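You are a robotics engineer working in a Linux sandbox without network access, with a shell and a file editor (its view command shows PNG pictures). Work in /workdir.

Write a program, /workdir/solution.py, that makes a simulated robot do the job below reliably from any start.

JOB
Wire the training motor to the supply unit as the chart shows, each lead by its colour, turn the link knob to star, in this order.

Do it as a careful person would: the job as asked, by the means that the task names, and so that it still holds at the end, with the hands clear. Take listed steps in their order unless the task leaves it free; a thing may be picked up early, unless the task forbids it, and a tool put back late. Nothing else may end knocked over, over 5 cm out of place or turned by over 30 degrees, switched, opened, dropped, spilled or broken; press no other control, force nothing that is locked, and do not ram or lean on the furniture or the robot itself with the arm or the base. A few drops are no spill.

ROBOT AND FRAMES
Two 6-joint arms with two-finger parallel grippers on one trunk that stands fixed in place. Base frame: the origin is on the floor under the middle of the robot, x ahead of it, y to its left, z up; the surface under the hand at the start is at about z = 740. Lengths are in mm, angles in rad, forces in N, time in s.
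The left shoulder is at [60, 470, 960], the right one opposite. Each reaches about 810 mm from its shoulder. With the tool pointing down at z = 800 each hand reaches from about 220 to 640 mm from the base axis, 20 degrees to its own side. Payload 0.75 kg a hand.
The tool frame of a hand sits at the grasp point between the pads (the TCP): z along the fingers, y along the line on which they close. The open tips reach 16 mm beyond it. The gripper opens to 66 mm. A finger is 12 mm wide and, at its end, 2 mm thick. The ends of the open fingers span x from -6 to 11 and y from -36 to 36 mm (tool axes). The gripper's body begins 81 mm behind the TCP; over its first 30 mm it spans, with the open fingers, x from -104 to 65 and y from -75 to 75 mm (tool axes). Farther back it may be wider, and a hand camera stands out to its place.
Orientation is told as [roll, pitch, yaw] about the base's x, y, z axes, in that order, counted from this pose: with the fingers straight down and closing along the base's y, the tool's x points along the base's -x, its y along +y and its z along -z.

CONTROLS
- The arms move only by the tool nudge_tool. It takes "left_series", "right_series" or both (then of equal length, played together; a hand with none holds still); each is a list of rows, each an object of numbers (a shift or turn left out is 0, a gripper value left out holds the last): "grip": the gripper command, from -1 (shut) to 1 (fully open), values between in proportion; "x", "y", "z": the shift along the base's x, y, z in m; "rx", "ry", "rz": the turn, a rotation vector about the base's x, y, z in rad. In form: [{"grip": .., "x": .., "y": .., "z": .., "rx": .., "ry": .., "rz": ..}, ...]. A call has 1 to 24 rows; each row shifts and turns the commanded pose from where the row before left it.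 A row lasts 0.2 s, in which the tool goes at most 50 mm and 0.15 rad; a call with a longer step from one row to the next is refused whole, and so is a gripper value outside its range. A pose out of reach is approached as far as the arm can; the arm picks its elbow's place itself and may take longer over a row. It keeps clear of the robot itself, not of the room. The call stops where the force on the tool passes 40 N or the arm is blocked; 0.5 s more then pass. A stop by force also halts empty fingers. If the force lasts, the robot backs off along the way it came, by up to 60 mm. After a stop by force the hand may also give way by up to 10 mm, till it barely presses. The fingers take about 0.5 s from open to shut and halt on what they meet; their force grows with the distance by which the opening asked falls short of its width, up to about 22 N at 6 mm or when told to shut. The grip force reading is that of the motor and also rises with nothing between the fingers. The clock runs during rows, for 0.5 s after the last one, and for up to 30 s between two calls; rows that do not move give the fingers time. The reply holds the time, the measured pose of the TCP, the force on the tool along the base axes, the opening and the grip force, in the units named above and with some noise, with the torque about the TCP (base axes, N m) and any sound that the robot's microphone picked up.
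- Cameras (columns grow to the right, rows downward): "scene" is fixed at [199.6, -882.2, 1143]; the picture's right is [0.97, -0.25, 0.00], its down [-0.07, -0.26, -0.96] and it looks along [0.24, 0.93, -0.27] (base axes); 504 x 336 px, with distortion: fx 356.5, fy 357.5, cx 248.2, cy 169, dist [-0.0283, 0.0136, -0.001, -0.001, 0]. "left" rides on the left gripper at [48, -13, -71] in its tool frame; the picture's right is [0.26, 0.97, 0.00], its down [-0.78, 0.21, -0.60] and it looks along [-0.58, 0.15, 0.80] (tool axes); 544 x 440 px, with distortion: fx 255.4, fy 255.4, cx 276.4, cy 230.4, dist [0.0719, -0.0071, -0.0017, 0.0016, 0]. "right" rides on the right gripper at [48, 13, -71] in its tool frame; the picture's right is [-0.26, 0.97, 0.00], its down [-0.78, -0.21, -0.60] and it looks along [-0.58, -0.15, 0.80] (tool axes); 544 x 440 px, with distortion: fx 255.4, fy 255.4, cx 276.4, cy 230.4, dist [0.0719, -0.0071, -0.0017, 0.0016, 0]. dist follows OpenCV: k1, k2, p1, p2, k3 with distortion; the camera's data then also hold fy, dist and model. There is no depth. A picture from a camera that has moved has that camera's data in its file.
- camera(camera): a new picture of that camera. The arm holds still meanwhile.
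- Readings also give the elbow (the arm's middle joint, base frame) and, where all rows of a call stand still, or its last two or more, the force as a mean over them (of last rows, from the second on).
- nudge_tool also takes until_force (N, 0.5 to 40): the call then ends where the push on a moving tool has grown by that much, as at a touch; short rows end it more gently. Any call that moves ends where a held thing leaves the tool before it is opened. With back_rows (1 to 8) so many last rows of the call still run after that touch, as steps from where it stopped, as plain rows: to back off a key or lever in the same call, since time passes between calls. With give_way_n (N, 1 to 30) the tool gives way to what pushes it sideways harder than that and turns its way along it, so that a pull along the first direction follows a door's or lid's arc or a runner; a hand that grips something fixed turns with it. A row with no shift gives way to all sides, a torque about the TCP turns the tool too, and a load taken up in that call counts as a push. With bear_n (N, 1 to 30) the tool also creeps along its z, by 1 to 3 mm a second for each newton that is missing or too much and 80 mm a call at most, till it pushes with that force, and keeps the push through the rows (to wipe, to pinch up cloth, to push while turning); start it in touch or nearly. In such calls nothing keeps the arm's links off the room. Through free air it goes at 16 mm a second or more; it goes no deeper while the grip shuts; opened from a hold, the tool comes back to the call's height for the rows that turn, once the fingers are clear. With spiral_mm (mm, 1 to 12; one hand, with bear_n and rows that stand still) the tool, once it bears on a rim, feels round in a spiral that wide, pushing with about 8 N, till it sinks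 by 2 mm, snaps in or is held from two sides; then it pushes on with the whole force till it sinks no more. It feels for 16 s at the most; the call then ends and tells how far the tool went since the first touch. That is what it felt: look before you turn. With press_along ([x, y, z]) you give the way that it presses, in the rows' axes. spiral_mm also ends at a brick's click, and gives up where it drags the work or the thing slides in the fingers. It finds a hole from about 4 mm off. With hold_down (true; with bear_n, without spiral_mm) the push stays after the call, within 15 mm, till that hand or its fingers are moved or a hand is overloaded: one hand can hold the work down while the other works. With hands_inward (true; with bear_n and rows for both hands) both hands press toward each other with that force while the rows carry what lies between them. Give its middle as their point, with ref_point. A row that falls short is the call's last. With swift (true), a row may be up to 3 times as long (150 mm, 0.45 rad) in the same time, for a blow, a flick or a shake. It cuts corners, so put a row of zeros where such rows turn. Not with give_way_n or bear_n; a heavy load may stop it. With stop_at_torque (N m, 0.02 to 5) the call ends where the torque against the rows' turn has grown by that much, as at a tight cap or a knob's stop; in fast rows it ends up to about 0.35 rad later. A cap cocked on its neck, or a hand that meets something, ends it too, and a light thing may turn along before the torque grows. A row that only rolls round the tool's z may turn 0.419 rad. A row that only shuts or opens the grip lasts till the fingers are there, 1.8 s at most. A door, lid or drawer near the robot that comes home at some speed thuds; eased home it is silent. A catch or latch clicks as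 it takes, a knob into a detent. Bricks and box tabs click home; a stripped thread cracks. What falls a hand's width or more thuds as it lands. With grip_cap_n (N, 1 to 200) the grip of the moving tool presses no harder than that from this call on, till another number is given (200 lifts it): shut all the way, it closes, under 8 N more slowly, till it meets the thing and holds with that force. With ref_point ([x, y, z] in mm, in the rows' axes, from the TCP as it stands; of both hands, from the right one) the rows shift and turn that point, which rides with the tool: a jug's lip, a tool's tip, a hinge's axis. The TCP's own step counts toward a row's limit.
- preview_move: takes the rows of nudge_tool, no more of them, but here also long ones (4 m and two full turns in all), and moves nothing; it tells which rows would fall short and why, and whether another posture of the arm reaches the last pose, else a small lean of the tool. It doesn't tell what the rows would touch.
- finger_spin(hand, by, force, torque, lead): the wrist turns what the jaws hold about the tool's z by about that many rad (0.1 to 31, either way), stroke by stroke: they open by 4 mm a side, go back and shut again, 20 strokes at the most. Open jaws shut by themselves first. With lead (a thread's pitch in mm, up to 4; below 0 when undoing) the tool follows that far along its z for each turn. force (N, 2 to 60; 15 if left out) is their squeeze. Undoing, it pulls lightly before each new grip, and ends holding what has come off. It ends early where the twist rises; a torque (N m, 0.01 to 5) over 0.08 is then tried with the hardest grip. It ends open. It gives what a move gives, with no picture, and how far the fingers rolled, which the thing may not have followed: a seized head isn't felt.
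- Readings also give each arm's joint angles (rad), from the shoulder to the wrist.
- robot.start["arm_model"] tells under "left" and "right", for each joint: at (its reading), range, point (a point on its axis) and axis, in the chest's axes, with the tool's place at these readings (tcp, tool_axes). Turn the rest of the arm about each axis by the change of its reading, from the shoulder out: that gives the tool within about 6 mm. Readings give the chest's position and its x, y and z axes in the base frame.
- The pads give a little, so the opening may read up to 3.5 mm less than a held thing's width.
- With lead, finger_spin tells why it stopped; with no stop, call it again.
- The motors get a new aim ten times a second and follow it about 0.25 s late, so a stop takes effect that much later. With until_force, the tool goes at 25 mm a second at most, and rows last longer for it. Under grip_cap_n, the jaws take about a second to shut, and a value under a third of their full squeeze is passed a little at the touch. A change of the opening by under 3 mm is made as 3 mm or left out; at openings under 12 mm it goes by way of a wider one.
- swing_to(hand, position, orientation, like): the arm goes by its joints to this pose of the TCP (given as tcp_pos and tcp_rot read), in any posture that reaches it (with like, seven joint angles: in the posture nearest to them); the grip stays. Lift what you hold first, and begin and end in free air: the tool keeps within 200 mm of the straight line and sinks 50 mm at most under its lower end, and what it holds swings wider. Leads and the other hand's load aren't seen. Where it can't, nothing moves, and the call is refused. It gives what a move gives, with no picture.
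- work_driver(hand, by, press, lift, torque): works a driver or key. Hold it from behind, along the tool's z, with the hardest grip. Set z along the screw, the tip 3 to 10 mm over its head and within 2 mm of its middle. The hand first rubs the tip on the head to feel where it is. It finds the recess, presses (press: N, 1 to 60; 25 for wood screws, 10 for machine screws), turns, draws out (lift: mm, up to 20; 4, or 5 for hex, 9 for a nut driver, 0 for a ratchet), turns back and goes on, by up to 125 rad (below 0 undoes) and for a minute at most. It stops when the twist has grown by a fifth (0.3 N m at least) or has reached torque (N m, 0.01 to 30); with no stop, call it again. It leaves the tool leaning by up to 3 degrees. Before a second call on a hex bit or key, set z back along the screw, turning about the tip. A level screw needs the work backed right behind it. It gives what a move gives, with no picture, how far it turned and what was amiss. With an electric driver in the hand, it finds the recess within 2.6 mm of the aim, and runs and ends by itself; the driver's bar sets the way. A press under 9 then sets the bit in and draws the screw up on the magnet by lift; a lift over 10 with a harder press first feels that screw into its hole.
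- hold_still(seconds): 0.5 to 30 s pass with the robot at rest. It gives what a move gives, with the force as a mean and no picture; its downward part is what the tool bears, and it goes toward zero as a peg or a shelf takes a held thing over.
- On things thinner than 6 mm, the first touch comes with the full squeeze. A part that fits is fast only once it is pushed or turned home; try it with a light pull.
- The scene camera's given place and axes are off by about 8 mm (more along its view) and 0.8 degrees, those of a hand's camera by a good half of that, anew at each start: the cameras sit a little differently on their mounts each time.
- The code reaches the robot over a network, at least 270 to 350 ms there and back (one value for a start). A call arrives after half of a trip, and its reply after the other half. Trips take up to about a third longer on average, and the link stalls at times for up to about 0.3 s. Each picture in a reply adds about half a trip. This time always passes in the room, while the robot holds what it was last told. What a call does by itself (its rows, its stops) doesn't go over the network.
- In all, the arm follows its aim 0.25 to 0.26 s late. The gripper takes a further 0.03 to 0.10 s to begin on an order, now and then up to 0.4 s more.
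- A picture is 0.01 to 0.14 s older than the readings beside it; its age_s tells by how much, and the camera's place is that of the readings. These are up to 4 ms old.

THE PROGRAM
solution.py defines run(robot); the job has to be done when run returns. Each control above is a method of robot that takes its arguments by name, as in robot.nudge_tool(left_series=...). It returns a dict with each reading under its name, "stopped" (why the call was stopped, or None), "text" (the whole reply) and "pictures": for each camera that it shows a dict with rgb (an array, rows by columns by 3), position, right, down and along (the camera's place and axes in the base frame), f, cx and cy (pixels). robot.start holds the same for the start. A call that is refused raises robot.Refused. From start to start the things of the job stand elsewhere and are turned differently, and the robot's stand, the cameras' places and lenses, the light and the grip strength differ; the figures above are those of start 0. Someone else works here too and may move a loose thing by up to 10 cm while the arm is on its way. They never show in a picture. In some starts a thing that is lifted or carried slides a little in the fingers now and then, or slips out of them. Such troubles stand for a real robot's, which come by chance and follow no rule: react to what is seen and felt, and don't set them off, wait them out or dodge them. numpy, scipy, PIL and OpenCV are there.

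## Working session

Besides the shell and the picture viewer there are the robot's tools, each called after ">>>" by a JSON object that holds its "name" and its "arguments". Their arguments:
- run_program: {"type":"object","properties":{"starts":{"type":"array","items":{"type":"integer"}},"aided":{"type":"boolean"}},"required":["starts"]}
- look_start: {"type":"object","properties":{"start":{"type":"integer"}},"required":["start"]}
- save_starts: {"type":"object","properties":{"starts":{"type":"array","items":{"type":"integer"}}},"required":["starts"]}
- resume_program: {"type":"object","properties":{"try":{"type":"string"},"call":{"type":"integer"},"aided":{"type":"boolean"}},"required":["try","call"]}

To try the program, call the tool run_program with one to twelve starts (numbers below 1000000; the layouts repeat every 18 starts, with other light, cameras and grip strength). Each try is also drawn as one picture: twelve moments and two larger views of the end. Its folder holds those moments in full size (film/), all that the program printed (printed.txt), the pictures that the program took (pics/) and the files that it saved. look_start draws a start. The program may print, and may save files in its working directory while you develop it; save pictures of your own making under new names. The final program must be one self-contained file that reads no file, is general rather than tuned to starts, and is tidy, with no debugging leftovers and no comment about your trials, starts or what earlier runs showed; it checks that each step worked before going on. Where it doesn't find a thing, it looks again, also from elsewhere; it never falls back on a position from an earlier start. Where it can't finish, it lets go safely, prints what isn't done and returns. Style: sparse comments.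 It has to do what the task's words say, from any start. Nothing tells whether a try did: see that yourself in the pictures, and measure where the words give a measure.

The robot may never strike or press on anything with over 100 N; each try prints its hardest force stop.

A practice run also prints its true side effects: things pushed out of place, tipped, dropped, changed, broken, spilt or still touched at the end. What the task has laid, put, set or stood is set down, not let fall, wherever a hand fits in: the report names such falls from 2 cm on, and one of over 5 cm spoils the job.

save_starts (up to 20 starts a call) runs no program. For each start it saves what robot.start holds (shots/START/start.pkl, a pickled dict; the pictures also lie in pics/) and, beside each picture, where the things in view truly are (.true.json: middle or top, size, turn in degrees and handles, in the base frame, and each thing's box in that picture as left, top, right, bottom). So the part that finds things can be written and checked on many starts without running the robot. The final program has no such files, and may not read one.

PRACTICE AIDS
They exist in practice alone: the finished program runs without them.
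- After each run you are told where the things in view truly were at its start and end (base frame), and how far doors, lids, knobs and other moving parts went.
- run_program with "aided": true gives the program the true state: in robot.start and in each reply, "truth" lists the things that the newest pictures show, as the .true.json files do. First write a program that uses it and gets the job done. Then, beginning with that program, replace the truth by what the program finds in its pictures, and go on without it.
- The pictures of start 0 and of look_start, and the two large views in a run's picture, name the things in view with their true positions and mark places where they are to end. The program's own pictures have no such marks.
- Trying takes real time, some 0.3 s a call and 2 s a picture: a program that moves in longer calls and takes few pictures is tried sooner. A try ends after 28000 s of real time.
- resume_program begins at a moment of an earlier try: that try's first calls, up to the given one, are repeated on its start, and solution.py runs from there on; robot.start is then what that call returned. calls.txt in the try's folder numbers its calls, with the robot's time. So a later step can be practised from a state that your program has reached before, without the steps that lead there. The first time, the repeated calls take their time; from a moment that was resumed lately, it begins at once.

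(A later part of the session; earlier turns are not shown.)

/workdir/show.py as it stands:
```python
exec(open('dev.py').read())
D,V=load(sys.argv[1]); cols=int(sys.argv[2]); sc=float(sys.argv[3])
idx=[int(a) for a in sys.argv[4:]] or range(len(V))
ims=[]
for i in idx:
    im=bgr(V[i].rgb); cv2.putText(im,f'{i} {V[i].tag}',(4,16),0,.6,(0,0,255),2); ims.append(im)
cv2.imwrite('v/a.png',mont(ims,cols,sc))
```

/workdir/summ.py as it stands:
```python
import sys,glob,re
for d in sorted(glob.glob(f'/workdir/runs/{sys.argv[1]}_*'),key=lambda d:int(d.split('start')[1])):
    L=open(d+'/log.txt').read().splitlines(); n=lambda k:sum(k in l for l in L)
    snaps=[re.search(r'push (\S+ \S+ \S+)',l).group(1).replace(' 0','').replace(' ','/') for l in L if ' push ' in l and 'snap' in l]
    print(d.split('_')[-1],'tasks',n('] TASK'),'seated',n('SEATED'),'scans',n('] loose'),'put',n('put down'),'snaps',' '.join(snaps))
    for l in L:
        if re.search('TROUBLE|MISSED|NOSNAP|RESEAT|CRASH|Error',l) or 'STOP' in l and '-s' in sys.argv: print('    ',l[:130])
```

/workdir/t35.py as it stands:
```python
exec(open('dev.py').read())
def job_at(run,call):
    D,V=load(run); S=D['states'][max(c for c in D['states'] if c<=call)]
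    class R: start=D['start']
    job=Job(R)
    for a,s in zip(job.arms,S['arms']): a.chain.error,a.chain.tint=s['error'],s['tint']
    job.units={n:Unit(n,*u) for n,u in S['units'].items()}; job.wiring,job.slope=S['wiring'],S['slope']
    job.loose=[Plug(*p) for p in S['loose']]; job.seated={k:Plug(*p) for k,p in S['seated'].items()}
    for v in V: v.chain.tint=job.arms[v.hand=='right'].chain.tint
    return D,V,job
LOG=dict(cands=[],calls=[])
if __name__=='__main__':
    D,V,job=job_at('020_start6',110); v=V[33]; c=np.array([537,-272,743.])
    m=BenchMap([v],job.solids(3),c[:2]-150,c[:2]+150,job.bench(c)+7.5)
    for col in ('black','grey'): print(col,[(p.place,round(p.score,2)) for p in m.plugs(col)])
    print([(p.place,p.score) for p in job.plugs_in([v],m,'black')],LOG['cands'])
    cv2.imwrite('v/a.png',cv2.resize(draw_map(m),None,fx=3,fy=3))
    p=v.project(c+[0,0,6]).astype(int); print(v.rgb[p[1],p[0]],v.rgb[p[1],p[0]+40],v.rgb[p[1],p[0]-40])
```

>>> {"name": "run_program", "arguments": {"starts": [36,39,42,44,45,47,48,49,37,40], "aided": true}}

```text
start 36: the program ran to its end; ended at 718 s after 410 calls; force stops 0; side effects: none; picture: runs/032_start36/film.png
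truly, at the start (base frame, mm): brown lead middle [382.0, -70.0, 743.0]; brown plug middle [404.0, 182.0, 746.0], turned -11.0 degrees; brown plug middle [390.0, -327.0, 746.0], turned 40.0 degrees; black lead middle [463.0, 18.0, 743.0]; black plug middle [465.0, 279.0, 746.0], turned 46.0 degrees; black plug middle [461.0, -245.0, 746.0], turned 55.0 degrees; grey lead middle [294.0, -33.0, 743.0]; grey plug middle [294.0, 230.0, 746.0], turned 50.0 degrees; grey plug middle [294.0, -294.0, 746.0], turned 46.0 degrees; blue lead middle [422.0, 34.0, 743.0]; blue plug middle [414.0, 296.0, 746.0], turned 80.0 degrees; blue plug middle [433.0, -227.0, 746.0], turned 91.0 degrees; green lead middle [404.0, -78.0, 744.0]; green plug middle [441.0, 179.0, 746.0], turned 155.0 degrees; green plug middle [354.0, -334.0, 746.0], turned -29.0 degrees; link knob middle [582.0, -120.0, 830.0], turned to -45.0 degrees (shut -45.0, open 45.0)
truly, at the end (base frame, mm): brown lead middle [411.0, 40.0, 764.0]; brown plug middle [522.0, 210.0, 788.0], turned -76.0 degrees; brown plug middle [522.0, -120.0, 788.0], turned -89.0 degrees; black lead middle [398.0, 42.0, 758.0]; black plug middle [522.0, 170.0, 788.0], turned 46.0 degrees; black plug middle [522.0, -80.0, 788.0], turned -167.0 degrees; grey lead middle [400.0, -15.0, 768.0]; grey plug middle [522.0, 130.0, 788.0], turned -26.0 degrees; grey plug middle [522.0, -160.0, 788.0], turned -136.0 degrees; blue lead middle [409.0, -42.0, 763.0]; blue plug middle [522.0, 90.0, 788.0], turned 38.0 degrees; blue plug middle [522.0, -200.0, 788.0], turned -86.0 degrees; green lead middle [385.0, -6.0, 762.0]; green plug middle [522.0, 50.0, 788.0], turned -87.0 degrees; green plug middle [522.0, -40.0, 788.0], turned -92.0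 degrees; link knob middle [582.0, -120.0, 830.0], turned to 45.0 degrees (shut -45.0, open 45.0)
truly, parts that move: link knob turns from -45 (shut) to 45 (open) degrees: -45 at the start, -45 to 45 on the way, 45 at the end
Done: the motor is wired and the knob is at star.

start 39: the program ran to its end; ended at 666 s after 388 calls; force stops 0; side effects: none; picture: runs/032_start39/film.png
truly, at the start (base frame, mm): brown lead middle [390.0, -14.0, 743.0]; brown plug middle [391.0, 249.0, 746.0], turned 123.0 degrees; brown plug middle [389.0, -275.0, 746.0], turned -171.0 degrees; black lead middle [471.0, -75.0, 743.0]; black plug middle [467.0, 187.0, 747.0], turned -92.0 degrees; black plug middle [476.0, -337.0, 746.0], turned 72.0 degrees; grey lead middle [375.0, -110.0, 743.0]; grey plug middle [360.0, 152.0, 746.0], turned 63.0 degrees; grey plug middle [392.0, -371.0, 746.0], turned 57.0 degrees; blue lead middle [459.0, 22.0, 743.0]; blue plug middle [488.0, 283.0, 746.0], turned 102.0 degrees; blue plug middle [430.0, -238.0, 746.0], turned 12.0 degrees; green lead middle [334.0, -37.0, 743.0]; green plug middle [342.0, 225.0, 746.0], turned 131.0 degrees; green plug middle [328.0, -299.0, 746.0], turned 110.0 degrees; link knob middle [582.0, -170.0, 830.0], turned to -45.0 degrees (shut -45.0, open 45.0)
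truly, at the end (base frame, mm): brown lead middle [410.0, -6.0, 763.0]; brown plug middle [522.0, 160.0, 788.0], turned -96.0 degrees; brown plug middle [522.0, -170.0, 788.0], turned -122.0 degrees; black lead middle [405.0, -29.0, 761.0]; black plug middle [522.0, 120.0, 788.0], turned -85.0 degrees; black plug middle [522.0, -130.0, 788.0], turned 135.0 degrees; grey lead middle [401.0, -65.0, 762.0]; grey plug middle [522.0, 80.0, 788.0], turned -90.0 degrees; grey plug middle [522.0, -210.0, 788.0], turned 77.0 degrees; blue lead middle [421.0, -85.0, 759.0]; blue plug middle [522.0, 40.0, 788.0], turned -90.0 degrees; blue plug middle [522.0, -250.0, 788.0], turned -90.0 degrees; green lead middle [383.0, -47.0, 763.0]; green plug middle [522.0, 0.0, 788.0], turned -89.0 degrees; green plug middle [522.0, -90.0, 788.0], turned -172.0 degrees; link knob middle [582.0, -170.0, 830.0], turned to 45.0 degrees (shut -45.0, open 45.0)
truly, parts that move: link knob turns from -45 (shut) to 45 (open) degrees: -45 at the start, -45 to 45 on the way, 45 at the end
Done: the motor is wired and the knob is at star.

start 42: the program ran to its end; ended at 1078 s after 575 calls; force stops 0; side effects: none; picture: runs/032_start42/film.png
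truly, at the start (base frame, mm): brown lead middle [375.0, -71.0, 743.0]; brown plug middle [365.0, 189.0, 746.0], turned 176.0 degrees; brown plug middle [375.0, -328.0, 746.0], turned -8.0 degrees; black lead middle [494.0, -25.0, 743.0]; black plug middle [435.0, 229.0, 747.0], turned -70.0 degrees; black plug middle [534.0, -284.0, 746.0], turned 81.0 degrees; grey lead middle [373.0, -121.0, 745.0]; grey plug middle [409.0, 136.0, 746.0], turned -40.0 degrees; grey plug middle [341.0, -378.0, 746.0], turned -180.0 degrees; blue lead middle [454.0, 99.0, 743.0]; blue plug middle [480.0, 360.0, 746.0], turned 114.0 degrees; blue plug middle [427.0, -161.0, 746.0], turned 44.0 degrees; green lead middle [385.0, 93.0, 744.0]; green plug middle [408.0, 352.0, 746.0], turned 105.0 degrees; green plug middle [297.0, -138.0, 747.0], turned -141.0 degrees; link knob middle [582.0, -120.0, 830.0], turned to -45.0 degrees (shut -45.0, open 45.0)
truly, at the end (base frame, mm): brown lead middle [420.0, 34.0, 765.0]; brown plug middle [522.0, 210.0, 788.0], turned 90.0 degrees; brown plug middle [522.0, -120.0, 788.0], turned 96.0 degrees; black lead middle [462.0, 20.0, 758.0]; black plug middle [522.0, 170.0, 788.0], turned 36.0 degrees; black plug middle [522.0, -80.0, 788.0], turned -138.0 degrees; grey lead middle [417.0, -35.0, 761.0]; grey plug middle [522.0, 130.0, 788.0], turned 58.0 degrees; grey plug middle [522.0, -160.0, 788.0], turned 107.0 degrees; blue lead middle [438.0, -22.0, 760.0]; blue plug middle [522.0, 90.0, 788.0], turned -42.0 degrees; blue plug middle [522.0, -200.0, 788.0], turned -90.0 degrees; green lead middle [426.0, 17.0, 763.0]; green plug middle [522.0, 50.0, 788.0], turned -89.0 degrees; green plug middle [522.0, -40.0, 788.0], turned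 -90.0 degrees; link knob middle [582.0, -120.0, 830.0], turned to 45.0 degrees (shut -45.0, open 45.0)
truly, parts that move: link knob turns from -45 (shut) to 45 (open) degrees: -45 at the start, -45 to 45 on the way, 45 at the end
Trying anew: the grey plug is not seen where it was.
Trying anew: the grey plug is not seen where it was.
Done: the motor is wired and the knob is at star.

start 44: the program ran to its end; ended at 708 s after 405 calls; force stops 0; side effects: none; picture: runs/032_start44/film.png
truly, at the start (base frame, mm): brown lead middle [393.0, -46.0, 743.0]; brown plug middle [391.0, 216.0, 746.0], turned 128.0 degrees; brown plug middle [394.0, -308.0, 746.0], turned 130.0 degrees; black lead middle [486.0, -18.0, 743.0]; black plug middle [498.0, 244.0, 746.0], turned 45.0 degrees; black plug middle [473.0, -280.0, 746.0], turned 53.0 degrees; grey lead middle [332.0, -123.0, 743.0]; grey plug middle [313.0, 138.0, 746.0], turned 54.0 degrees; grey plug middle [351.0, -384.0, 746.0], turned 50.0 degrees; blue lead middle [433.0, -9.0, 743.0]; blue plug middle [437.0, 253.0, 746.0], turned 86.0 degrees; blue plug middle [429.0, -271.0, 746.0], turned 62.0 degrees; green lead middle [446.0, -153.0, 743.0]; green plug middle [447.0, 108.0, 746.0], turned 128.0 degrees; green plug middle [418.0, -413.0, 746.0], turned 95.0 degrees; link knob middle [582.0, -170.0, 830.0], turned to -45.0 degrees (shut -45.0, open 45.0)
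truly, at the end (base frame, mm): brown lead middle [413.0, -17.0, 764.0]; brown plug middle [522.0, 160.0, 788.0], turned -23.0 degrees; brown plug middle [522.0, -170.0, 788.0], turned -79.0 degrees; black lead middle [406.0, -33.0, 760.0]; black plug middle [522.0, 120.0, 788.0], turned 12.0 degrees; black plug middle [522.0, -130.0, 788.0], turned 141.0 degrees; grey lead middle [407.0, -64.0, 767.0]; grey plug middle [522.0, 80.0, 788.0], turned 28.0 degrees; grey plug middle [522.0, -210.0, 788.0], turned -92.0 degrees; blue lead middle [406.0, -82.0, 767.0]; blue plug middle [522.0, 40.0, 788.0], turned -88.0 degrees; blue plug middle [522.0, -250.0, 788.0], turned -13.0 degrees; green lead middle [385.0, -43.0, 760.0]; green plug middle [522.0, 0.0, 788.0], turned -89.0 degrees; green plug middle [522.0, -90.0, 788.0], turned 100.0 degrees; link knob middle [582.0, -170.0, 830.0], turned to 45.0 degrees (shut -45.0, open 45.0)
truly, parts that move: link knob turns from -45 (shut) to 45 (open) degrees: -45 at the start, -45 to 45 on the way, 45 at the end
Done: the motor is wired and the knob is at star.

start 45: the program ran to its end; ended at 744 s after 409 calls; force stops 0; side effects: none; picture: runs/032_start45/film.png
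truly, at the start (base frame, mm): brown lead middle [412.0, -193.0, 743.0]; brown plug middle [441.0, 68.0, 746.0], turned 123.0 degrees; brown plug middle [383.0, -453.0, 746.0], turned 123.0 degrees; black lead middle [466.0, -106.0, 743.0]; black plug middle [456.0, 156.0, 746.0], turned 49.0 degrees; black plug middle [475.0, -368.0, 746.0], turned 58.0 degrees; grey lead middle [314.0, -53.0, 743.0]; grey plug middle [315.0, 209.0, 746.0], turned 33.0 degrees; grey plug middle [312.0, -314.0, 746.0], turned 30.0 degrees; blue lead middle [391.0, -87.0, 743.0]; blue plug middle [408.0, 175.0, 746.0], turned 83.0 degrees; blue plug middle [375.0, -348.0, 746.0], turned 58.0 degrees; green lead middle [338.0, -141.0, 743.0]; green plug middle [361.0, 120.0, 746.0], turned 119.0 degrees; green plug middle [311.0, -401.0, 746.0], turned 106.0 degrees; link knob middle [582.0, -220.0, 830.0], turned to -45.0 degrees (shut -45.0, open 45.0)
truly, at the end (base frame, mm): brown lead middle [412.0, -55.0, 764.0]; brown plug middle [522.0, 110.0, 788.0], turned -90.0 degrees; brown plug middle [522.0, -220.0, 788.0], turned -121.0 degrees; black lead middle [397.0, -64.0, 758.0]; black plug middle [522.0, 70.0, 788.0], turned 21.0 degrees; black plug middle [522.0, -180.0, 788.0], turned -125.0 degrees; grey lead middle [400.0, -118.0, 768.0]; grey plug middle [522.0, 30.0, 788.0], turned -90.0 degrees; grey plug middle [522.0, -260.0, 788.0], turned -51.0 degrees; blue lead middle [402.0, -152.0, 763.0]; blue plug middle [522.0, -10.0, 788.0], turned -90.0 degrees; blue plug middle [522.0, -300.0, 788.0], turned -58.0 degrees; green lead middle [383.0, -100.0, 762.0]; green plug middle [522.0, -50.0, 788.0], turned -90.0 degrees; green plug middle [522.0, -140.0, 788.0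], turned -108.0 degrees; link knob middle [582.0, -220.0, 830.0], turned to 45.0 degrees (shut -45.0, open 45.0)
truly, parts that move: link knob turns from -45 (shut) to 45 (open) degrees: -45 at the start, -45 to 45 on the way, 45 at the end
Done: the motor is wired and the knob is at star.

start 47: the program ran to its end; ended at 798 s after 428 calls; force stops 0; side effects: none; picture: runs/032_start47/film.png
truly, at the start (base frame, mm): brown lead middle [384.0, 174.0, 743.0]; brown plug middle [395.0, 436.0, 746.0], turned -97.0 degrees; brown plug middle [372.0, -87.0, 746.0], turned -135.0 degrees; black lead middle [489.0, 114.0, 743.0]; black plug middle [504.0, 375.0, 746.0], turned 43.0 degrees; black plug middle [474.0, -148.0, 746.0], turned 52.0 degrees; grey lead middle [282.0, 12.0, 743.0]; grey plug middle [282.0, 274.0, 746.0], turned 52.0 degrees; grey plug middle [282.0, -250.0, 746.0], turned 53.0 degrees; blue lead middle [360.0, 81.0, 744.0]; blue plug middle [415.0, 336.0, 746.0], turned 65.0 degrees; blue plug middle [293.0, -171.0, 746.0], turned 154.0 degrees; green lead middle [349.0, 103.0, 743.0]; green plug middle [344.0, 363.0, 746.0], turned 101.0 degrees; green plug middle [367.0, -159.0, 746.0], turned 123.0 degrees; link knob middle [582.0, -20.0, 830.0], turned to -45.0 degrees (shut -45.0, open 45.0)
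truly, at the end (base frame, mm): brown lead middle [410.0, 143.0, 762.0]; brown plug middle [522.0, 310.0, 788.0], turned -76.0 degrees; brown plug middle [522.0, -20.0, 788.0], turned -92.0 degrees; black lead middle [405.0, 121.0, 764.0]; black plug middle [522.0, 270.0, 788.0], turned 21.0 degrees; black plug middle [522.0, 20.0, 788.0], turned -90.0 degrees; grey lead middle [400.0, 83.0, 767.0]; grey plug middle [522.0, 230.0, 788.0], turned 56.0 degrees; grey plug middle [522.0, -60.0, 788.0], turned -99.0 degrees; blue lead middle [401.0, 46.0, 765.0]; blue plug middle [522.0, 190.0, 788.0], turned 2.0 degrees; blue plug middle [522.0, -100.0, 788.0], turned -89.0 degrees; green lead middle [384.0, 99.0, 762.0]; green plug middle [522.0, 150.0, 788.0], turned 35.0 degrees; green plug middle [522.0, 60.0, 788.0], turned -90.0 degrees; link knob middle [582.0, -20.0, 830.0], turned to 45.0 degrees (shut -45.0, open 45.0)
truly, parts that move: link knob turns from -45 (shut) to 45 (open) degrees: -45 at the start, -45 to 45 on the way, 45 at the end
Trying anew: the black plug sits badly in the fingers.
Done: the motor is wired and the knob is at star.

start 48: the program ran to its end; ended at 1651 s after 862 calls; force stops 2, the hardest at 44 N; side effects: none; picture: runs/032_start48/film.png
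truly, at the start (base frame, mm): brown lead middle [349.0, -14.0, 743.0]; brown plug middle [364.0, 247.0, 746.0], turned 126.0 degrees; brown plug middle [334.0, -276.0, 746.0], turned 126.0 degrees; black lead middle [489.0, 133.0, 743.0]; black plug middle [507.0, 394.0, 746.0], turned 43.0 degrees; black plug middle [471.0, -128.0, 746.0], turned 52.0 degrees; grey lead middle [291.0, 83.0, 743.0]; grey plug middle [292.0, 345.0, 746.0], turned 50.0 degrees; grey plug middle [291.0, -179.0, 746.0], turned 46.0 degrees; blue lead middle [434.0, 62.0, 743.0]; blue plug middle [488.0, 318.0, 746.0], turned 75.0 degrees; blue plug middle [380.0, -195.0, 746.0], turned 50.0 degrees; green lead middle [337.0, 62.0, 743.0]; green plug middle [351.0, 323.0, 746.0], turned 130.0 degrees; green plug middle [324.0, -200.0, 746.0], turned 109.0 degrees; link knob middle [582.0, -20.0, 830.0], turned to -45.0 degrees (shut -45.0, open 45.0)
truly, at the end (base frame, mm): brown lead middle [427.0, 158.0, 765.0]; brown plug middle [522.0, 310.0, 788.0], turned 76.0 degrees; brown plug middle [522.0, -20.0, 788.0], turned -92.0 degrees; black lead middle [355.0, 219.0, 761.0]; black plug middle [521.0, 270.0, 788.0], turned -94.0 degrees; black plug middle [437.0, 240.0, 747.0], turned -33.0 degrees; grey lead middle [364.0, 211.0, 756.0]; grey plug middle [522.0, 230.0, 788.0], turned 160.0 degrees; grey plug middle [321.0, -2.0, 746.0], turned -178.0 degrees; blue lead middle [401.0, 230.0, 770.0]; blue plug middle [522.0, 190.0, 788.0], turned 89.0 degrees; blue plug middle [383.0, 52.0, 746.0], turned -179.0 degrees; green lead middle [400.0, 158.0, 767.0]; green plug middle [522.0, 150.0, 788.0], turned 94.0 degrees; green plug middle [522.0, 60.0, 788.0], turned -90.0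 degrees; link knob middle [582.0, -20.0, 830.0], turned to -45.0 degrees (shut -45.0, open 45.0)
truly, parts that move: link knob turns from -45 (shut) to 45 (open) degrees: -45 at the start, -45 to -45 on the way, -45 at the end
Trying anew: the grey plug is not seen where it was.
Trying anew: the fingers do not get down beside the black plug.
Trying anew: the black lead cannot be grasped.
Trying anew: the grey plug is not seen where it was.
Trying anew: the left hand met something on its way.
Not done: the black lead is not home in the motor's socket.
Not done: the grey lead is not home in the motor's socket.
Not done: the blue lead is not home in the motor's socket.
Not done: the knob is not at star.

start 49: the program ran to its end; ended at 798 s after 457 calls; force stops 0; side effects: none; picture: runs/032_start49/film.png
truly, at the start (base frame, mm): brown lead middle [498.0, 3.0, 743.0]; brown plug middle [517.0, 264.0, 746.0], turned 119.0 degrees; brown plug middle [479.0, -258.0, 746.0], turned 129.0 degrees; black lead middle [459.0, -167.0, 743.0]; black plug middle [458.0, 93.0, 746.0], turned -34.0 degrees; black plug middle [464.0, -428.0, 746.0], turned -46.0 degrees; grey lead middle [368.0, -1.0, 743.0]; grey plug middle [419.0, 256.0, 746.0], turned 39.0 degrees; grey plug middle [317.0, -257.0, 746.0], turned 35.0 degrees; blue lead middle [424.0, -74.0, 743.0]; blue plug middle [440.0, 188.0, 746.0], turned 81.0 degrees; blue plug middle [408.0, -335.0, 746.0], turned 59.0 degrees; green lead middle [469.0, -80.0, 743.0]; green plug middle [500.0, 178.0, 746.0], turned 167.0 degrees; green plug middle [442.0, -340.0, 746.0], turned 25.0 degrees; link knob middle [582.0, -220.0, 830.0], turned to -45.0 degrees (shut -45.0, open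 45.0)
truly, at the end (base frame, mm): brown lead middle [417.0, -48.0, 759.0]; brown plug middle [522.0, 110.0, 788.0], turned 62.0 degrees; black lead middle [401.0, -81.0, 762.0]; black plug middle [522.0, 70.0, 788.0], turned -89.0 degrees; grey lead middle [411.0, -104.0, 773.0]; grey plug middle [522.0, 30.0, 788.0], turned -90.0 degrees; blue lead middle [402.0, -144.0, 764.0]; blue plug middle [522.0, -300.0, 788.0], turned -69.0 degrees; green lead middle [385.0, -110.0, 762.0]; link knob middle [582.0, -220.0, 830.0], turned to 45.0 degrees (shut -45.0, open 45.0); new coil middle [380.0, 455.0, 755.0], turned -90.0 degrees; relay middle [360.0, -635.0, 758.0], turned -78.0 degrees; scrap tray middle [505.0, 380.0, 755.0], turned -90.0 degrees; fuse middle [330.0, -715.0, 765.0], turned -78.0 degrees; yellow tray middle [540.0, -595.0, 755.0], turned -90.0 degrees; burnt coil middle [590.0, 485.0, 755.0], turned -90.0 degrees
truly, parts that move: link knob turns from -45 (shut) to 45 (open) degrees: -45 at the start, -45 to 45 on the way, 45 at the end
Trying anew: the fingers do not get down beside the black plug.
Trying anew: the fingers do not get down beside the black plug.
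Trying anew: the grey plug sits badly in the fingers.
Done: the motor is wired and the knob is at star.

start 37: the program ran to its end; ended at 898 s after 488 calls; force stops 0; side effects: none; picture: runs/032_start37/film.png
truly, at the start (base frame, mm): brown lead middle [373.0, -125.0, 743.0]; brown plug middle [394.0, 135.0, 746.0], turned 27.0 degrees; brown plug middle [358.0, -387.0, 746.0], turned 156.0 degrees; black lead middle [493.0, -144.0, 745.0]; black plug middle [511.0, 116.0, 746.0], turned -91.0 degrees; black plug middle [478.0, -406.0, 746.0], turned 51.0 degrees; grey lead middle [372.0, 39.0, 744.0]; grey plug middle [391.0, 298.0, 746.0], turned 7.0 degrees; grey plug middle [381.0, -221.0, 747.0], turned -87.0 degrees; blue lead middle [489.0, -3.0, 743.0]; blue plug middle [522.0, 250.0, 746.0], turned 95.0 degrees; blue plug middle [431.0, -249.0, 746.0], turned 169.0 degrees; green lead middle [470.0, 47.0, 743.0]; green plug middle [441.0, 307.0, 746.0], turned 108.0 degrees; green plug middle [511.0, -212.0, 746.0], turned 63.0 degrees; link knob middle [582.0, -170.0, 830.0], turned to -45.0 degrees (shut -45.0, open 45.0)
truly, at the end (base frame, mm): brown lead middle [436.0, -35.0, 772.0]; brown plug middle [522.0, 160.0, 788.0], turned 91.0 degrees; brown plug middle [522.0, -170.0, 788.0], turned -85.0 degrees; black lead middle [469.0, -43.0, 757.0]; black plug middle [522.0, 120.0, 788.0], turned 90.0 degrees; black plug middle [522.0, -130.0, 788.0], turned 99.0 degrees; grey lead middle [407.0, -36.0, 768.0]; grey plug middle [522.0, 80.0, 788.0], turned -84.0 degrees; grey plug middle [521.0, -210.0, 788.0], turned -91.0 degrees; blue lead middle [466.0, -87.0, 758.0]; blue plug middle [522.0, 40.0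, 788.0], turned -91.0 degrees; blue plug middle [522.0, -250.0, 788.0], turned -91.0 degrees; green lead middle [417.0, -80.0, 763.0]; green plug middle [522.0, -90.0, 788.0], turned 59.0 degrees; new coil middle [380.0, 505.0, 755.0], turned -90.0 degrees; relay middle [360.0, -585.0, 758.0], turned -78.0 degrees
truly, parts that move: link knob turns from -45 (shut) to 45 (open) degrees: -45 at the start, -45 to 45 on the way, 45 at the end
Done: the motor is wired and the knob is at star.

start 40: the program ran to its end; ended at 727 s after 410 calls; force stops 0; side effects: none; picture: runs/032_start40/film.png
truly, at the start (base frame, mm): brown lead middle [416.0, -166.0, 744.0]; brown plug middle [366.0, 86.0, 746.0], turned 103.0 degrees; brown plug middle [411.0, -426.0, 746.0], turned 114.0 degrees; black lead middle [431.0, -71.0, 744.0]; black plug middle [446.0, 187.0, 746.0], turned 150.0 degrees; black plug middle [431.0, -332.0, 746.0], turned 8.0 degrees; grey lead middle [252.0, -171.0, 743.0]; grey plug middle [235.0, 91.0, 746.0], turned 54.0 degrees; grey plug middle [271.0, -432.0, 746.0], turned 50.0 degrees; blue lead middle [365.0, -46.0, 743.0]; blue plug middle [348.0, 216.0, 746.0], turned 72.0 degrees; blue plug middle [384.0, -307.0, 746.0], turned 72.0 degrees; green lead middle [305.0, -126.0, 743.0]; green plug middle [275.0, 134.0, 746.0], turned 139.0 degrees; green plug middle [335.0, -387.0, 746.0], turned 118.0 degrees; link knob middle [532.0, -220.0, 830.0], turned to -45.0 degrees (shut -45.0, open 45.0)
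truly, at the end (base frame, mm): brown lead middle [373.0, -72.0, 759.0]; brown plug middle [472.0, 110.0, 788.0], turned -37.0 degrees; brown plug middle [472.0, -220.0, 788.0], turned -163.0 degrees; black lead middle [381.0, -49.0, 756.0]; black plug middle [472.0, 70.0, 788.0], turned -129.0 degrees; black plug middle [472.0, -180.0, 788.0], turned 167.0 degrees; grey lead middle [351.0, -117.0, 763.0]; grey plug middle [472.0, 30.0, 788.0], turned -89.0 degrees; grey plug middle [472.0, -260.0, 788.0], turned -6.0 degrees; blue lead middle [353.0, -155.0, 761.0]; blue plug middle [472.0, -10.0, 788.0], turned -88.0 degrees; blue plug middle [472.0, -300.0, 788.0], turned 96.0 degrees; green lead middle [333.0, -100.0, 763.0]; green plug middle [472.0, -50.0, 788.0], turned -90.0 degrees; green plug middle [472.0, -140.0, 788.0], turned 104.0 degrees; link knob middle [532.0, -220.0, 830.0], turned to 45.0 degrees (shut -45.0, open 45.0)
truly, parts that move: link knob turns from -45 (shut) to 45 (open) degrees: -45 at the start, -45 to 45 on the way, 45 at the end
Done: the motor is wired and the knob is at star.
```

```bash
cd /workdir; python summ.py 032 -s | cut -c1-170; grep -nE "TASK|TROUBLE|STOP|loose|put down|SEATED|NOSNAP|grasp|RAKE|pinched|RESEAT|MISS|DEFER|DRAW|CRASH" runs/032_start48/log.txt | cut -c1-200
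```

```text
start36 tasks 11 seated 10 scans 2 put 1 snaps 22/-1.5 22/-2.5 18/-0.7 18/-0.7 12 22/-2.5 21/-0.7 22/1.5 18/-0.7 22/1.5
     [184] MISSED
     [185] STOP stopped in row 2 (left hand): it sank and bears again, or is held from two sides; the commanded pose is now the measure
     [215] MISSED
     [216] STOP stopped in row 2 (left hand): it sank and bears again, or is held from two sides; the commanded pose is now the measure
start37 tasks 16 seated 10 scans 4 put 2 snaps 21/-0.7 22/1.5 22/-2.5 21/-0.7 22/-2.5 22/1.5 18/-0.7 18/-0.7 22/-2.5 12
     [455] MISSED
     [456] STOP stopped in row 2 (right hand): it sank and bears again, or is held from two sides; the commanded pose is now the measur
start39 tasks 10 seated 10 scans 2 put 0 snaps 22/-2.5 21/-0.7 21/-0.7 21/-0.7 21/-0.7 22/-2.5 22/-2.5 21/-0.7 21/-0.7 22/-2.5
start40 tasks 12 seated 10 scans 2 put 2 snaps 21/-0.7 22/-2.5 15/-0.7 22/-2.5 21/-0.7 22/-2.5 18/-0.7 18/-0.7 18/-0.7 21/-0.7
     [154] MISSED
     [155] STOP stopped in row 2 (left hand): it sank and bears again, or is held from two sides; the commanded pose is now the measure
start42 tasks 14 seated 10 scans 10 put 2 snaps 22/-2.5 22/-2.5 22/-2.5 22/-2.5 21/-0.7 22/-2.5 21/-0.7 22/-2.5 22/-2.5 18/-0.7
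     [122] TROUBLE the grey plug is not seen where it was
     [164] TROUBLE the grey plug is not seen where it was
start44 tasks 12 seated 10 scans 2 put 1 snaps 21/-0.7 21/-0.7 21/-0.7 22/-2.5 22/-2.5 21/-0.7 18/-0.7 21/-0.7 22/-2.5 22/-2.5
start45 tasks 11 seated 10 scans 2 put 1 snaps 22/-2.5 21/-0.7 22/-2.5 22/-2.5 22/-2.5 21/-0.7 18/-0.7 22/-2.5 22/-2.5 21/-0.7
start47 tasks 12 seated 10 scans 2 put 2 snaps 21/-0.7 22/1.5 12 18/-0.7 21/-0.7 22/-2.5 22/-2.5 22/-2.5 22/-2.5 21/-0.7
     [139] MISSED
     [140] STOP stopped in row 2 (left hand): it sank and bears again, or is held from two sides; the commanded pose is now the measure
     [184] MISSED
     [185] MISSED again 12.53 6.06
     [189] TROUBLE the black plug sits badly in the fingers
start48 tasks 11 seated 7 scans 28 put 5 snaps 22/-2.5 18/-0.7 18/-0.7 22/-1.5 22/1.5 22/-2.5 21/-0.7
     [174] MISSED
     [175] STOP stopped in row 2 (right hand): the force on the tool passed its limit at 40 N (the readings are from after the stop); t
     [175] MISSED again 1.28 14.48
     [311] TROUBLE the grey plug is not seen where it was
     [435] TROUBLE the fingers do not get down beside the black plug
     [668] TROUBLE the black lead cannot be grasped
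     [728] TROUBLE the grey plug is not seen where it was
     [861] STOP stopped in row 11 (left hand): the force on the tool passed its limit at 44 N (the readings are from after the stop); t
     [861] TROUBLE the left hand met something on its way
start49 tasks 14 seated 10 scans 2 put 2 snaps 21/-0.7 22/-2.5 22/-2.5 22/-2.5 22/-2.5 21/-0.7 21/-0.7 22/-2.5 21/-0.7 21/-0.7
     [129] TROUBLE the fingers do not get down beside the black plug
     [141] TROUBLE the fingers do not get down beside the black plug
     [176] MISSED
     [177] STOP stopped in row 2 (left hand): it sank and bears again, or is held from two sides; the commanded pose is now the measure
     [177] MISSED again 25.12 16.69
     [181] TROUBLE the grey plug sits badly in the fingers
33:[62] loose brown[361 240]1.67 brown[ 333 -266]1.47 black[503 388]1.49 grey[289 337]1.45 blue[483 312]1.63 green[348 316]1.67 green[ 324 -182]1.00
45:[83] loose brown[360 240]1.67 brown[ 470 -117]1.41 black[503 388]1.48 grey[289 337]1.45 grey[ 382 -184]1.29 blue[484 311]1.66 green[348 315]1.67 green[ 324 -182]0.90
54:[100] loose brown[360 240]1.67 brown[ 614 -454]1.36 black[503 388]1.47 grey[289 337]1.45 blue[484 312]1.63 green[348 315]1.67 green[ 324 -182]0.90
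63:[117] loose brown[360 240]1.67 brown[ 333 -265]1.44 black[503 388]1.46 grey[289 337]1.45 blue[484 312]1.63 green[348 315]1.67 green[ 324 -182]0.90
64:[117] TASK green motor right 15.0 [ 324.98 -182.78  748.84] 
66:[119] grasp right 0.0 3.32 (True, array([-4. ,  0. , -1.2]), array([15.,  0.]), 26)
85:[144] SEATED motor green T[522  60 788] t91
86:[144] TASK brown motor right 15.0 [ 333.49 -266.    747.71] 
88:[147] grasp right 0.0 0.38 (True, array([-4. ,  0. , -2.8]), array([15.,  0.]), 26)
111:[174] MISSED
112:[175] STOP stopped in row 2 (right hand): the force on the tool passed its limit at 40 N (the readings are from after the stop); the commanded pose is now the measured one
114:[175] MISSED again 1.28 14.48
127:[191] SEATED motor brown T[522 -20 788] t90
138:[213] loose brown[364 282]1.66 black[503 388]1.47 grey[289 337]1.63 blue[484 311]1.66 green[355 352]1.66
147:[230] loose brown[364 282]1.66 black[503 388]1.45 grey[289 337]1.63 blue[484 312]1.63 green[355 352]1.66
156:[247] loose brown[364 282]1.66 black[503 388]1.45 grey[289 337]1.63 blue[484 312]1.63 green[355 352]1.66
157:[247] TASK green supply left 15.0 [355.64 352.29 746.71] 
159:[249] grasp left 0.0 0.38 (True, array([-4. ,  0. , -2.8]), array([15.,  0.]), 26)
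176:[272] SEATED supply green T[522 150 788] t90
177:[272] TASK blue supply left 15.0 [484.64 312.2  746.57] 
179:[275] grasp left 0.0 1.76 (True, array([-4. ,  0. , -2.8]), array([15., -8.]), 22)
204:[306] SEATED supply blue T[522 190 788] t91
205:[306] TASK grey supply left 15.0 [289.22 337.48 747.14] 
208:[311] TROUBLE the grey plug is not seen where it was
219:[332] loose brown[365 285]1.67 black[503 388]1.50 grey[289 337]1.34 grey[ 377 -213]1.24
228:[349] loose brown[365 285]1.67 black[503 388]1.52 grey[289 337]1.34
237:[366] loose brown[365 285]1.67 black[503 388]1.50 grey[289 337]1.34
238:[366] TASK grey supply left 15.0 [289.11 337.61 746.45] 
240:[369] grasp left 0.0 0.38 (True, array([-4. ,  0. , -2.8]), array([15.,  0.]), 26)
260:[395] SEATED supply grey T[522 230 788] t91
261:[395] TASK brown supply left 15.0 [365.74 285.46 747.03] 
263:[398] grasp left 0.0 0.38 (True, array([-4. ,  0. , -2.8]), array([15.,  0.]), 26)
282:[423] SEATED supply brown T[522 310 788] t91
283:[423] TASK black supply left 15.0 [503.54 388.26 746.46] 
285:[426] grasp left 0.0 3.23 (True, array([-1. ,  0. , -2.8]), array([15., -8.]), 26)
289:[435] TROUBLE the fingers do not get down beside the black plug
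290:[435] TASK black supply left 15.0 [503.35 388.33 746.08] 
292:[438] grasp left 0.0 6.51 (True, array([-4. ,  0. , -1.2]), array([ 15., -14.]), 22)
293:[438] grasp left 0.0 5.93 (True, array([-4. ,  0. , -2.8]), array([0., 0.]), 26)
294:[438] grasp right 0.0 inf None
299:[449] put down [389.16 350.96 750.98] 12.1
300:[451] TASK black supply left 15.0 [389.16 350.96 750.98] 
302:[454] grasp left 0.0 0.38 (True, array([-4. ,  0. , -2.8]), array([15.,  0.]), 26)
320:[478] SEATED supply black T[522 270 788] t90
331:[500] loose black[ 377 -213]1.22
340:[517] loose
349:[534] loose
350:[534] grasp left 0.01 1.06 (array([313.75,  -2.5 , 743.03]), array([ 0,  0, -3]), array([0., 0.]), 20)
351:[534] grasp right 0.01 1.06 (array([313.75,  -2.5 , 743.03]), array([ 0,  0, -3]), array([0., 0.]), 20)
352:[534] DRAW OUT grey 176 [313.75  -2.5  743.03]
354:[541] pinched [-0.21 -1.01 -0.29] 2.3 [-3.4  4.6  9.5]
355:[543] put down [363.68 148.27 747.27] 2.3
366:[567] loose grey[ 376 -215]1.24
375:[584] loose grey[321 -18]1.03
384:[601] loose
385:[601] grasp left 0.03 3.83 (array([377.5 ,  13.75, 743.03]), array([ 0,  0, -3]), array([0., 0.]), 20)
386:[601] grasp right 0.03 3.83 (array([377.5 ,  13.75, 743.03]), array([ 0,  0, -3]), array([0., 0.]), 20)
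387:[601] DRAW OUT blue 16 [377.5   13.75 743.03]
389:[608] pinched [ 2.73  0.71 -0.04] 2.3 [ 3.  -2.4  8.1]
390:[610] put down [362.92 172.11 749.44] 2.3
401:[634] loose
410:[651] loose
419:[668] loose
420:[668] grasp left 0.01 inf None
421:[668] grasp right 0.01 inf None
422:[668] DRAW OUT black 0 None
423:[668] TROUBLE the black lead cannot be grasped
434:[689] loose grey[251 140]0.92
443:[706] loose grey[251 140]0.92
452:[723] loose grey[321 -18]1.15
453:[723] TASK grey motor right 15.0 [321.33 -18.16 745.4 ] 
456:[728] TROUBLE the grey plug is not seen where it was
467:[749] loose
476:[766] loose
485:[783] loose
486:[783] grasp left 0.03 5.57 (array([332.5 , 200.  , 743.03]), array([ 0,  0, -3]), array([0., 0.]), 20)
487:[783] grasp right 0.03 8.9 (array([395.  , -27.5 , 743.03]), array([ 0,  0, -3]), array([0., 0.]), 20)
488:[783] DRAW OUT blue 33 [332.5  200.   743.03]
490:[789] pinched [ 0.31 -0.13  0.18] 2.0 [-0.4  0.7  5.9]
491:[791] put down [362.97 200.63 747.54] 2.0
502:[815] loose
511:[832] loose
520:[849] loose
521:[849] grasp left 0.01 5.11 (array([403.75, 106.25, 743.03]), array([ 0,  0, -3]), array([0., 0.]), 20)
522:[849] grasp right 0.01 8.1 (array([403.75, 106.25, 743.03]), array([ 0,  0, -3]), array([ 20., -20.]), 20)
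523:[849] DRAW OUT black 1 [403.75 106.25 743.03]
525:[856] pinched [ 0.27  1.47 -0.09] 2.3 [ 2.7 -4.   8.8]
526:[858] put down [365.67 273.95 749.62] 2.3
527:[861] STOP stopped in row 11 (left hand): the force on the tool passed its limit at 44 N (the readings are from after the stop); the commanded pose is now the measured one
528:[861] TROUBLE the left hand met something on its way
```

```bash
cd /workdir && head -33 runs/032_start48/log.txt | grep -v view; cat t64.py; python show.py 032_start48 4 0.75 0 1 2 3 11 12 13 14 15 16 17 18
```

```text
[49] support [ 35  28  96 153  92  49  86 122 106 117  20   9   5   9  63  29  21 121 121   6  58  14]
[49] units ['supply', 'motor'] {'brown': {'supply': 0, 'motor': 2}, 'black': {'supply': 1, 'motor': 1}, 'grey': {'supply': 2, 'motor': 3}, 'blue': {'supply': 3, 'motor': 4}, 'green': {'supply': 4, 'motor': 0}} [np.int64(11), np.int64(6)]
[62] supply [527.63 232.09 788.17] 0.24 [7, 7, 9, 11, 8]
[62] motor [529.03 -17.67 787.56] 0.22 [8, 11, 10, 9, 7]
[62] loose brown[361 240]1.67 brown[ 333 -266]1.47 black[503 388]1.49 grey[289 337]1.45 blue[483 312]1.63 green[348 316]1.67 green[ 324 -182]1.00
exec(open('t35.py').read().split("if __name__")[0])
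def note(*a): pass
# RUN r idx:x,y ... : crops with colour maps
D,V=load(sys.argv[1]); S=D['states'][max(D['states'])]; r=int(sys.argv[2]); ims=[]
for v in V: v.chain.tint=S['arms'][v.hand=='right']['tint']
for a in sys.argv[3:]:
    i,xy=a.split(':'); v=V[int(i)]; c=tuple(map(float,np.round(np.clip(v.project(np.array([*map(float,xy.split(',')),748.])[:3]),0,[543,439]))+.5))
    M=colour_maps(v); cm=np.clip(sum(M[k][...,None]*np.array(CC[k]) for k in CC)/np.maximum(sum(M[k] for k in CC),1e-3)[...,None],0,255).astype(np.uint8)
    pair=[cv2.resize(cv2.getRectSubPix(im,(2*r,2*r),c),(260,260),interpolation=cv2.INTER_CUBIC) for im in (bgr(v.rgb),cm)]
    cv2.putText(pair[0],f'{i} {v.tag}',(4,16),0,.5,(0,0,255),1); ims.append(np.vstack(pair))
cv2.imwrite('v/a.png',mont(ims,6,1)); print([a['tint'] for a in S['arms']])
```

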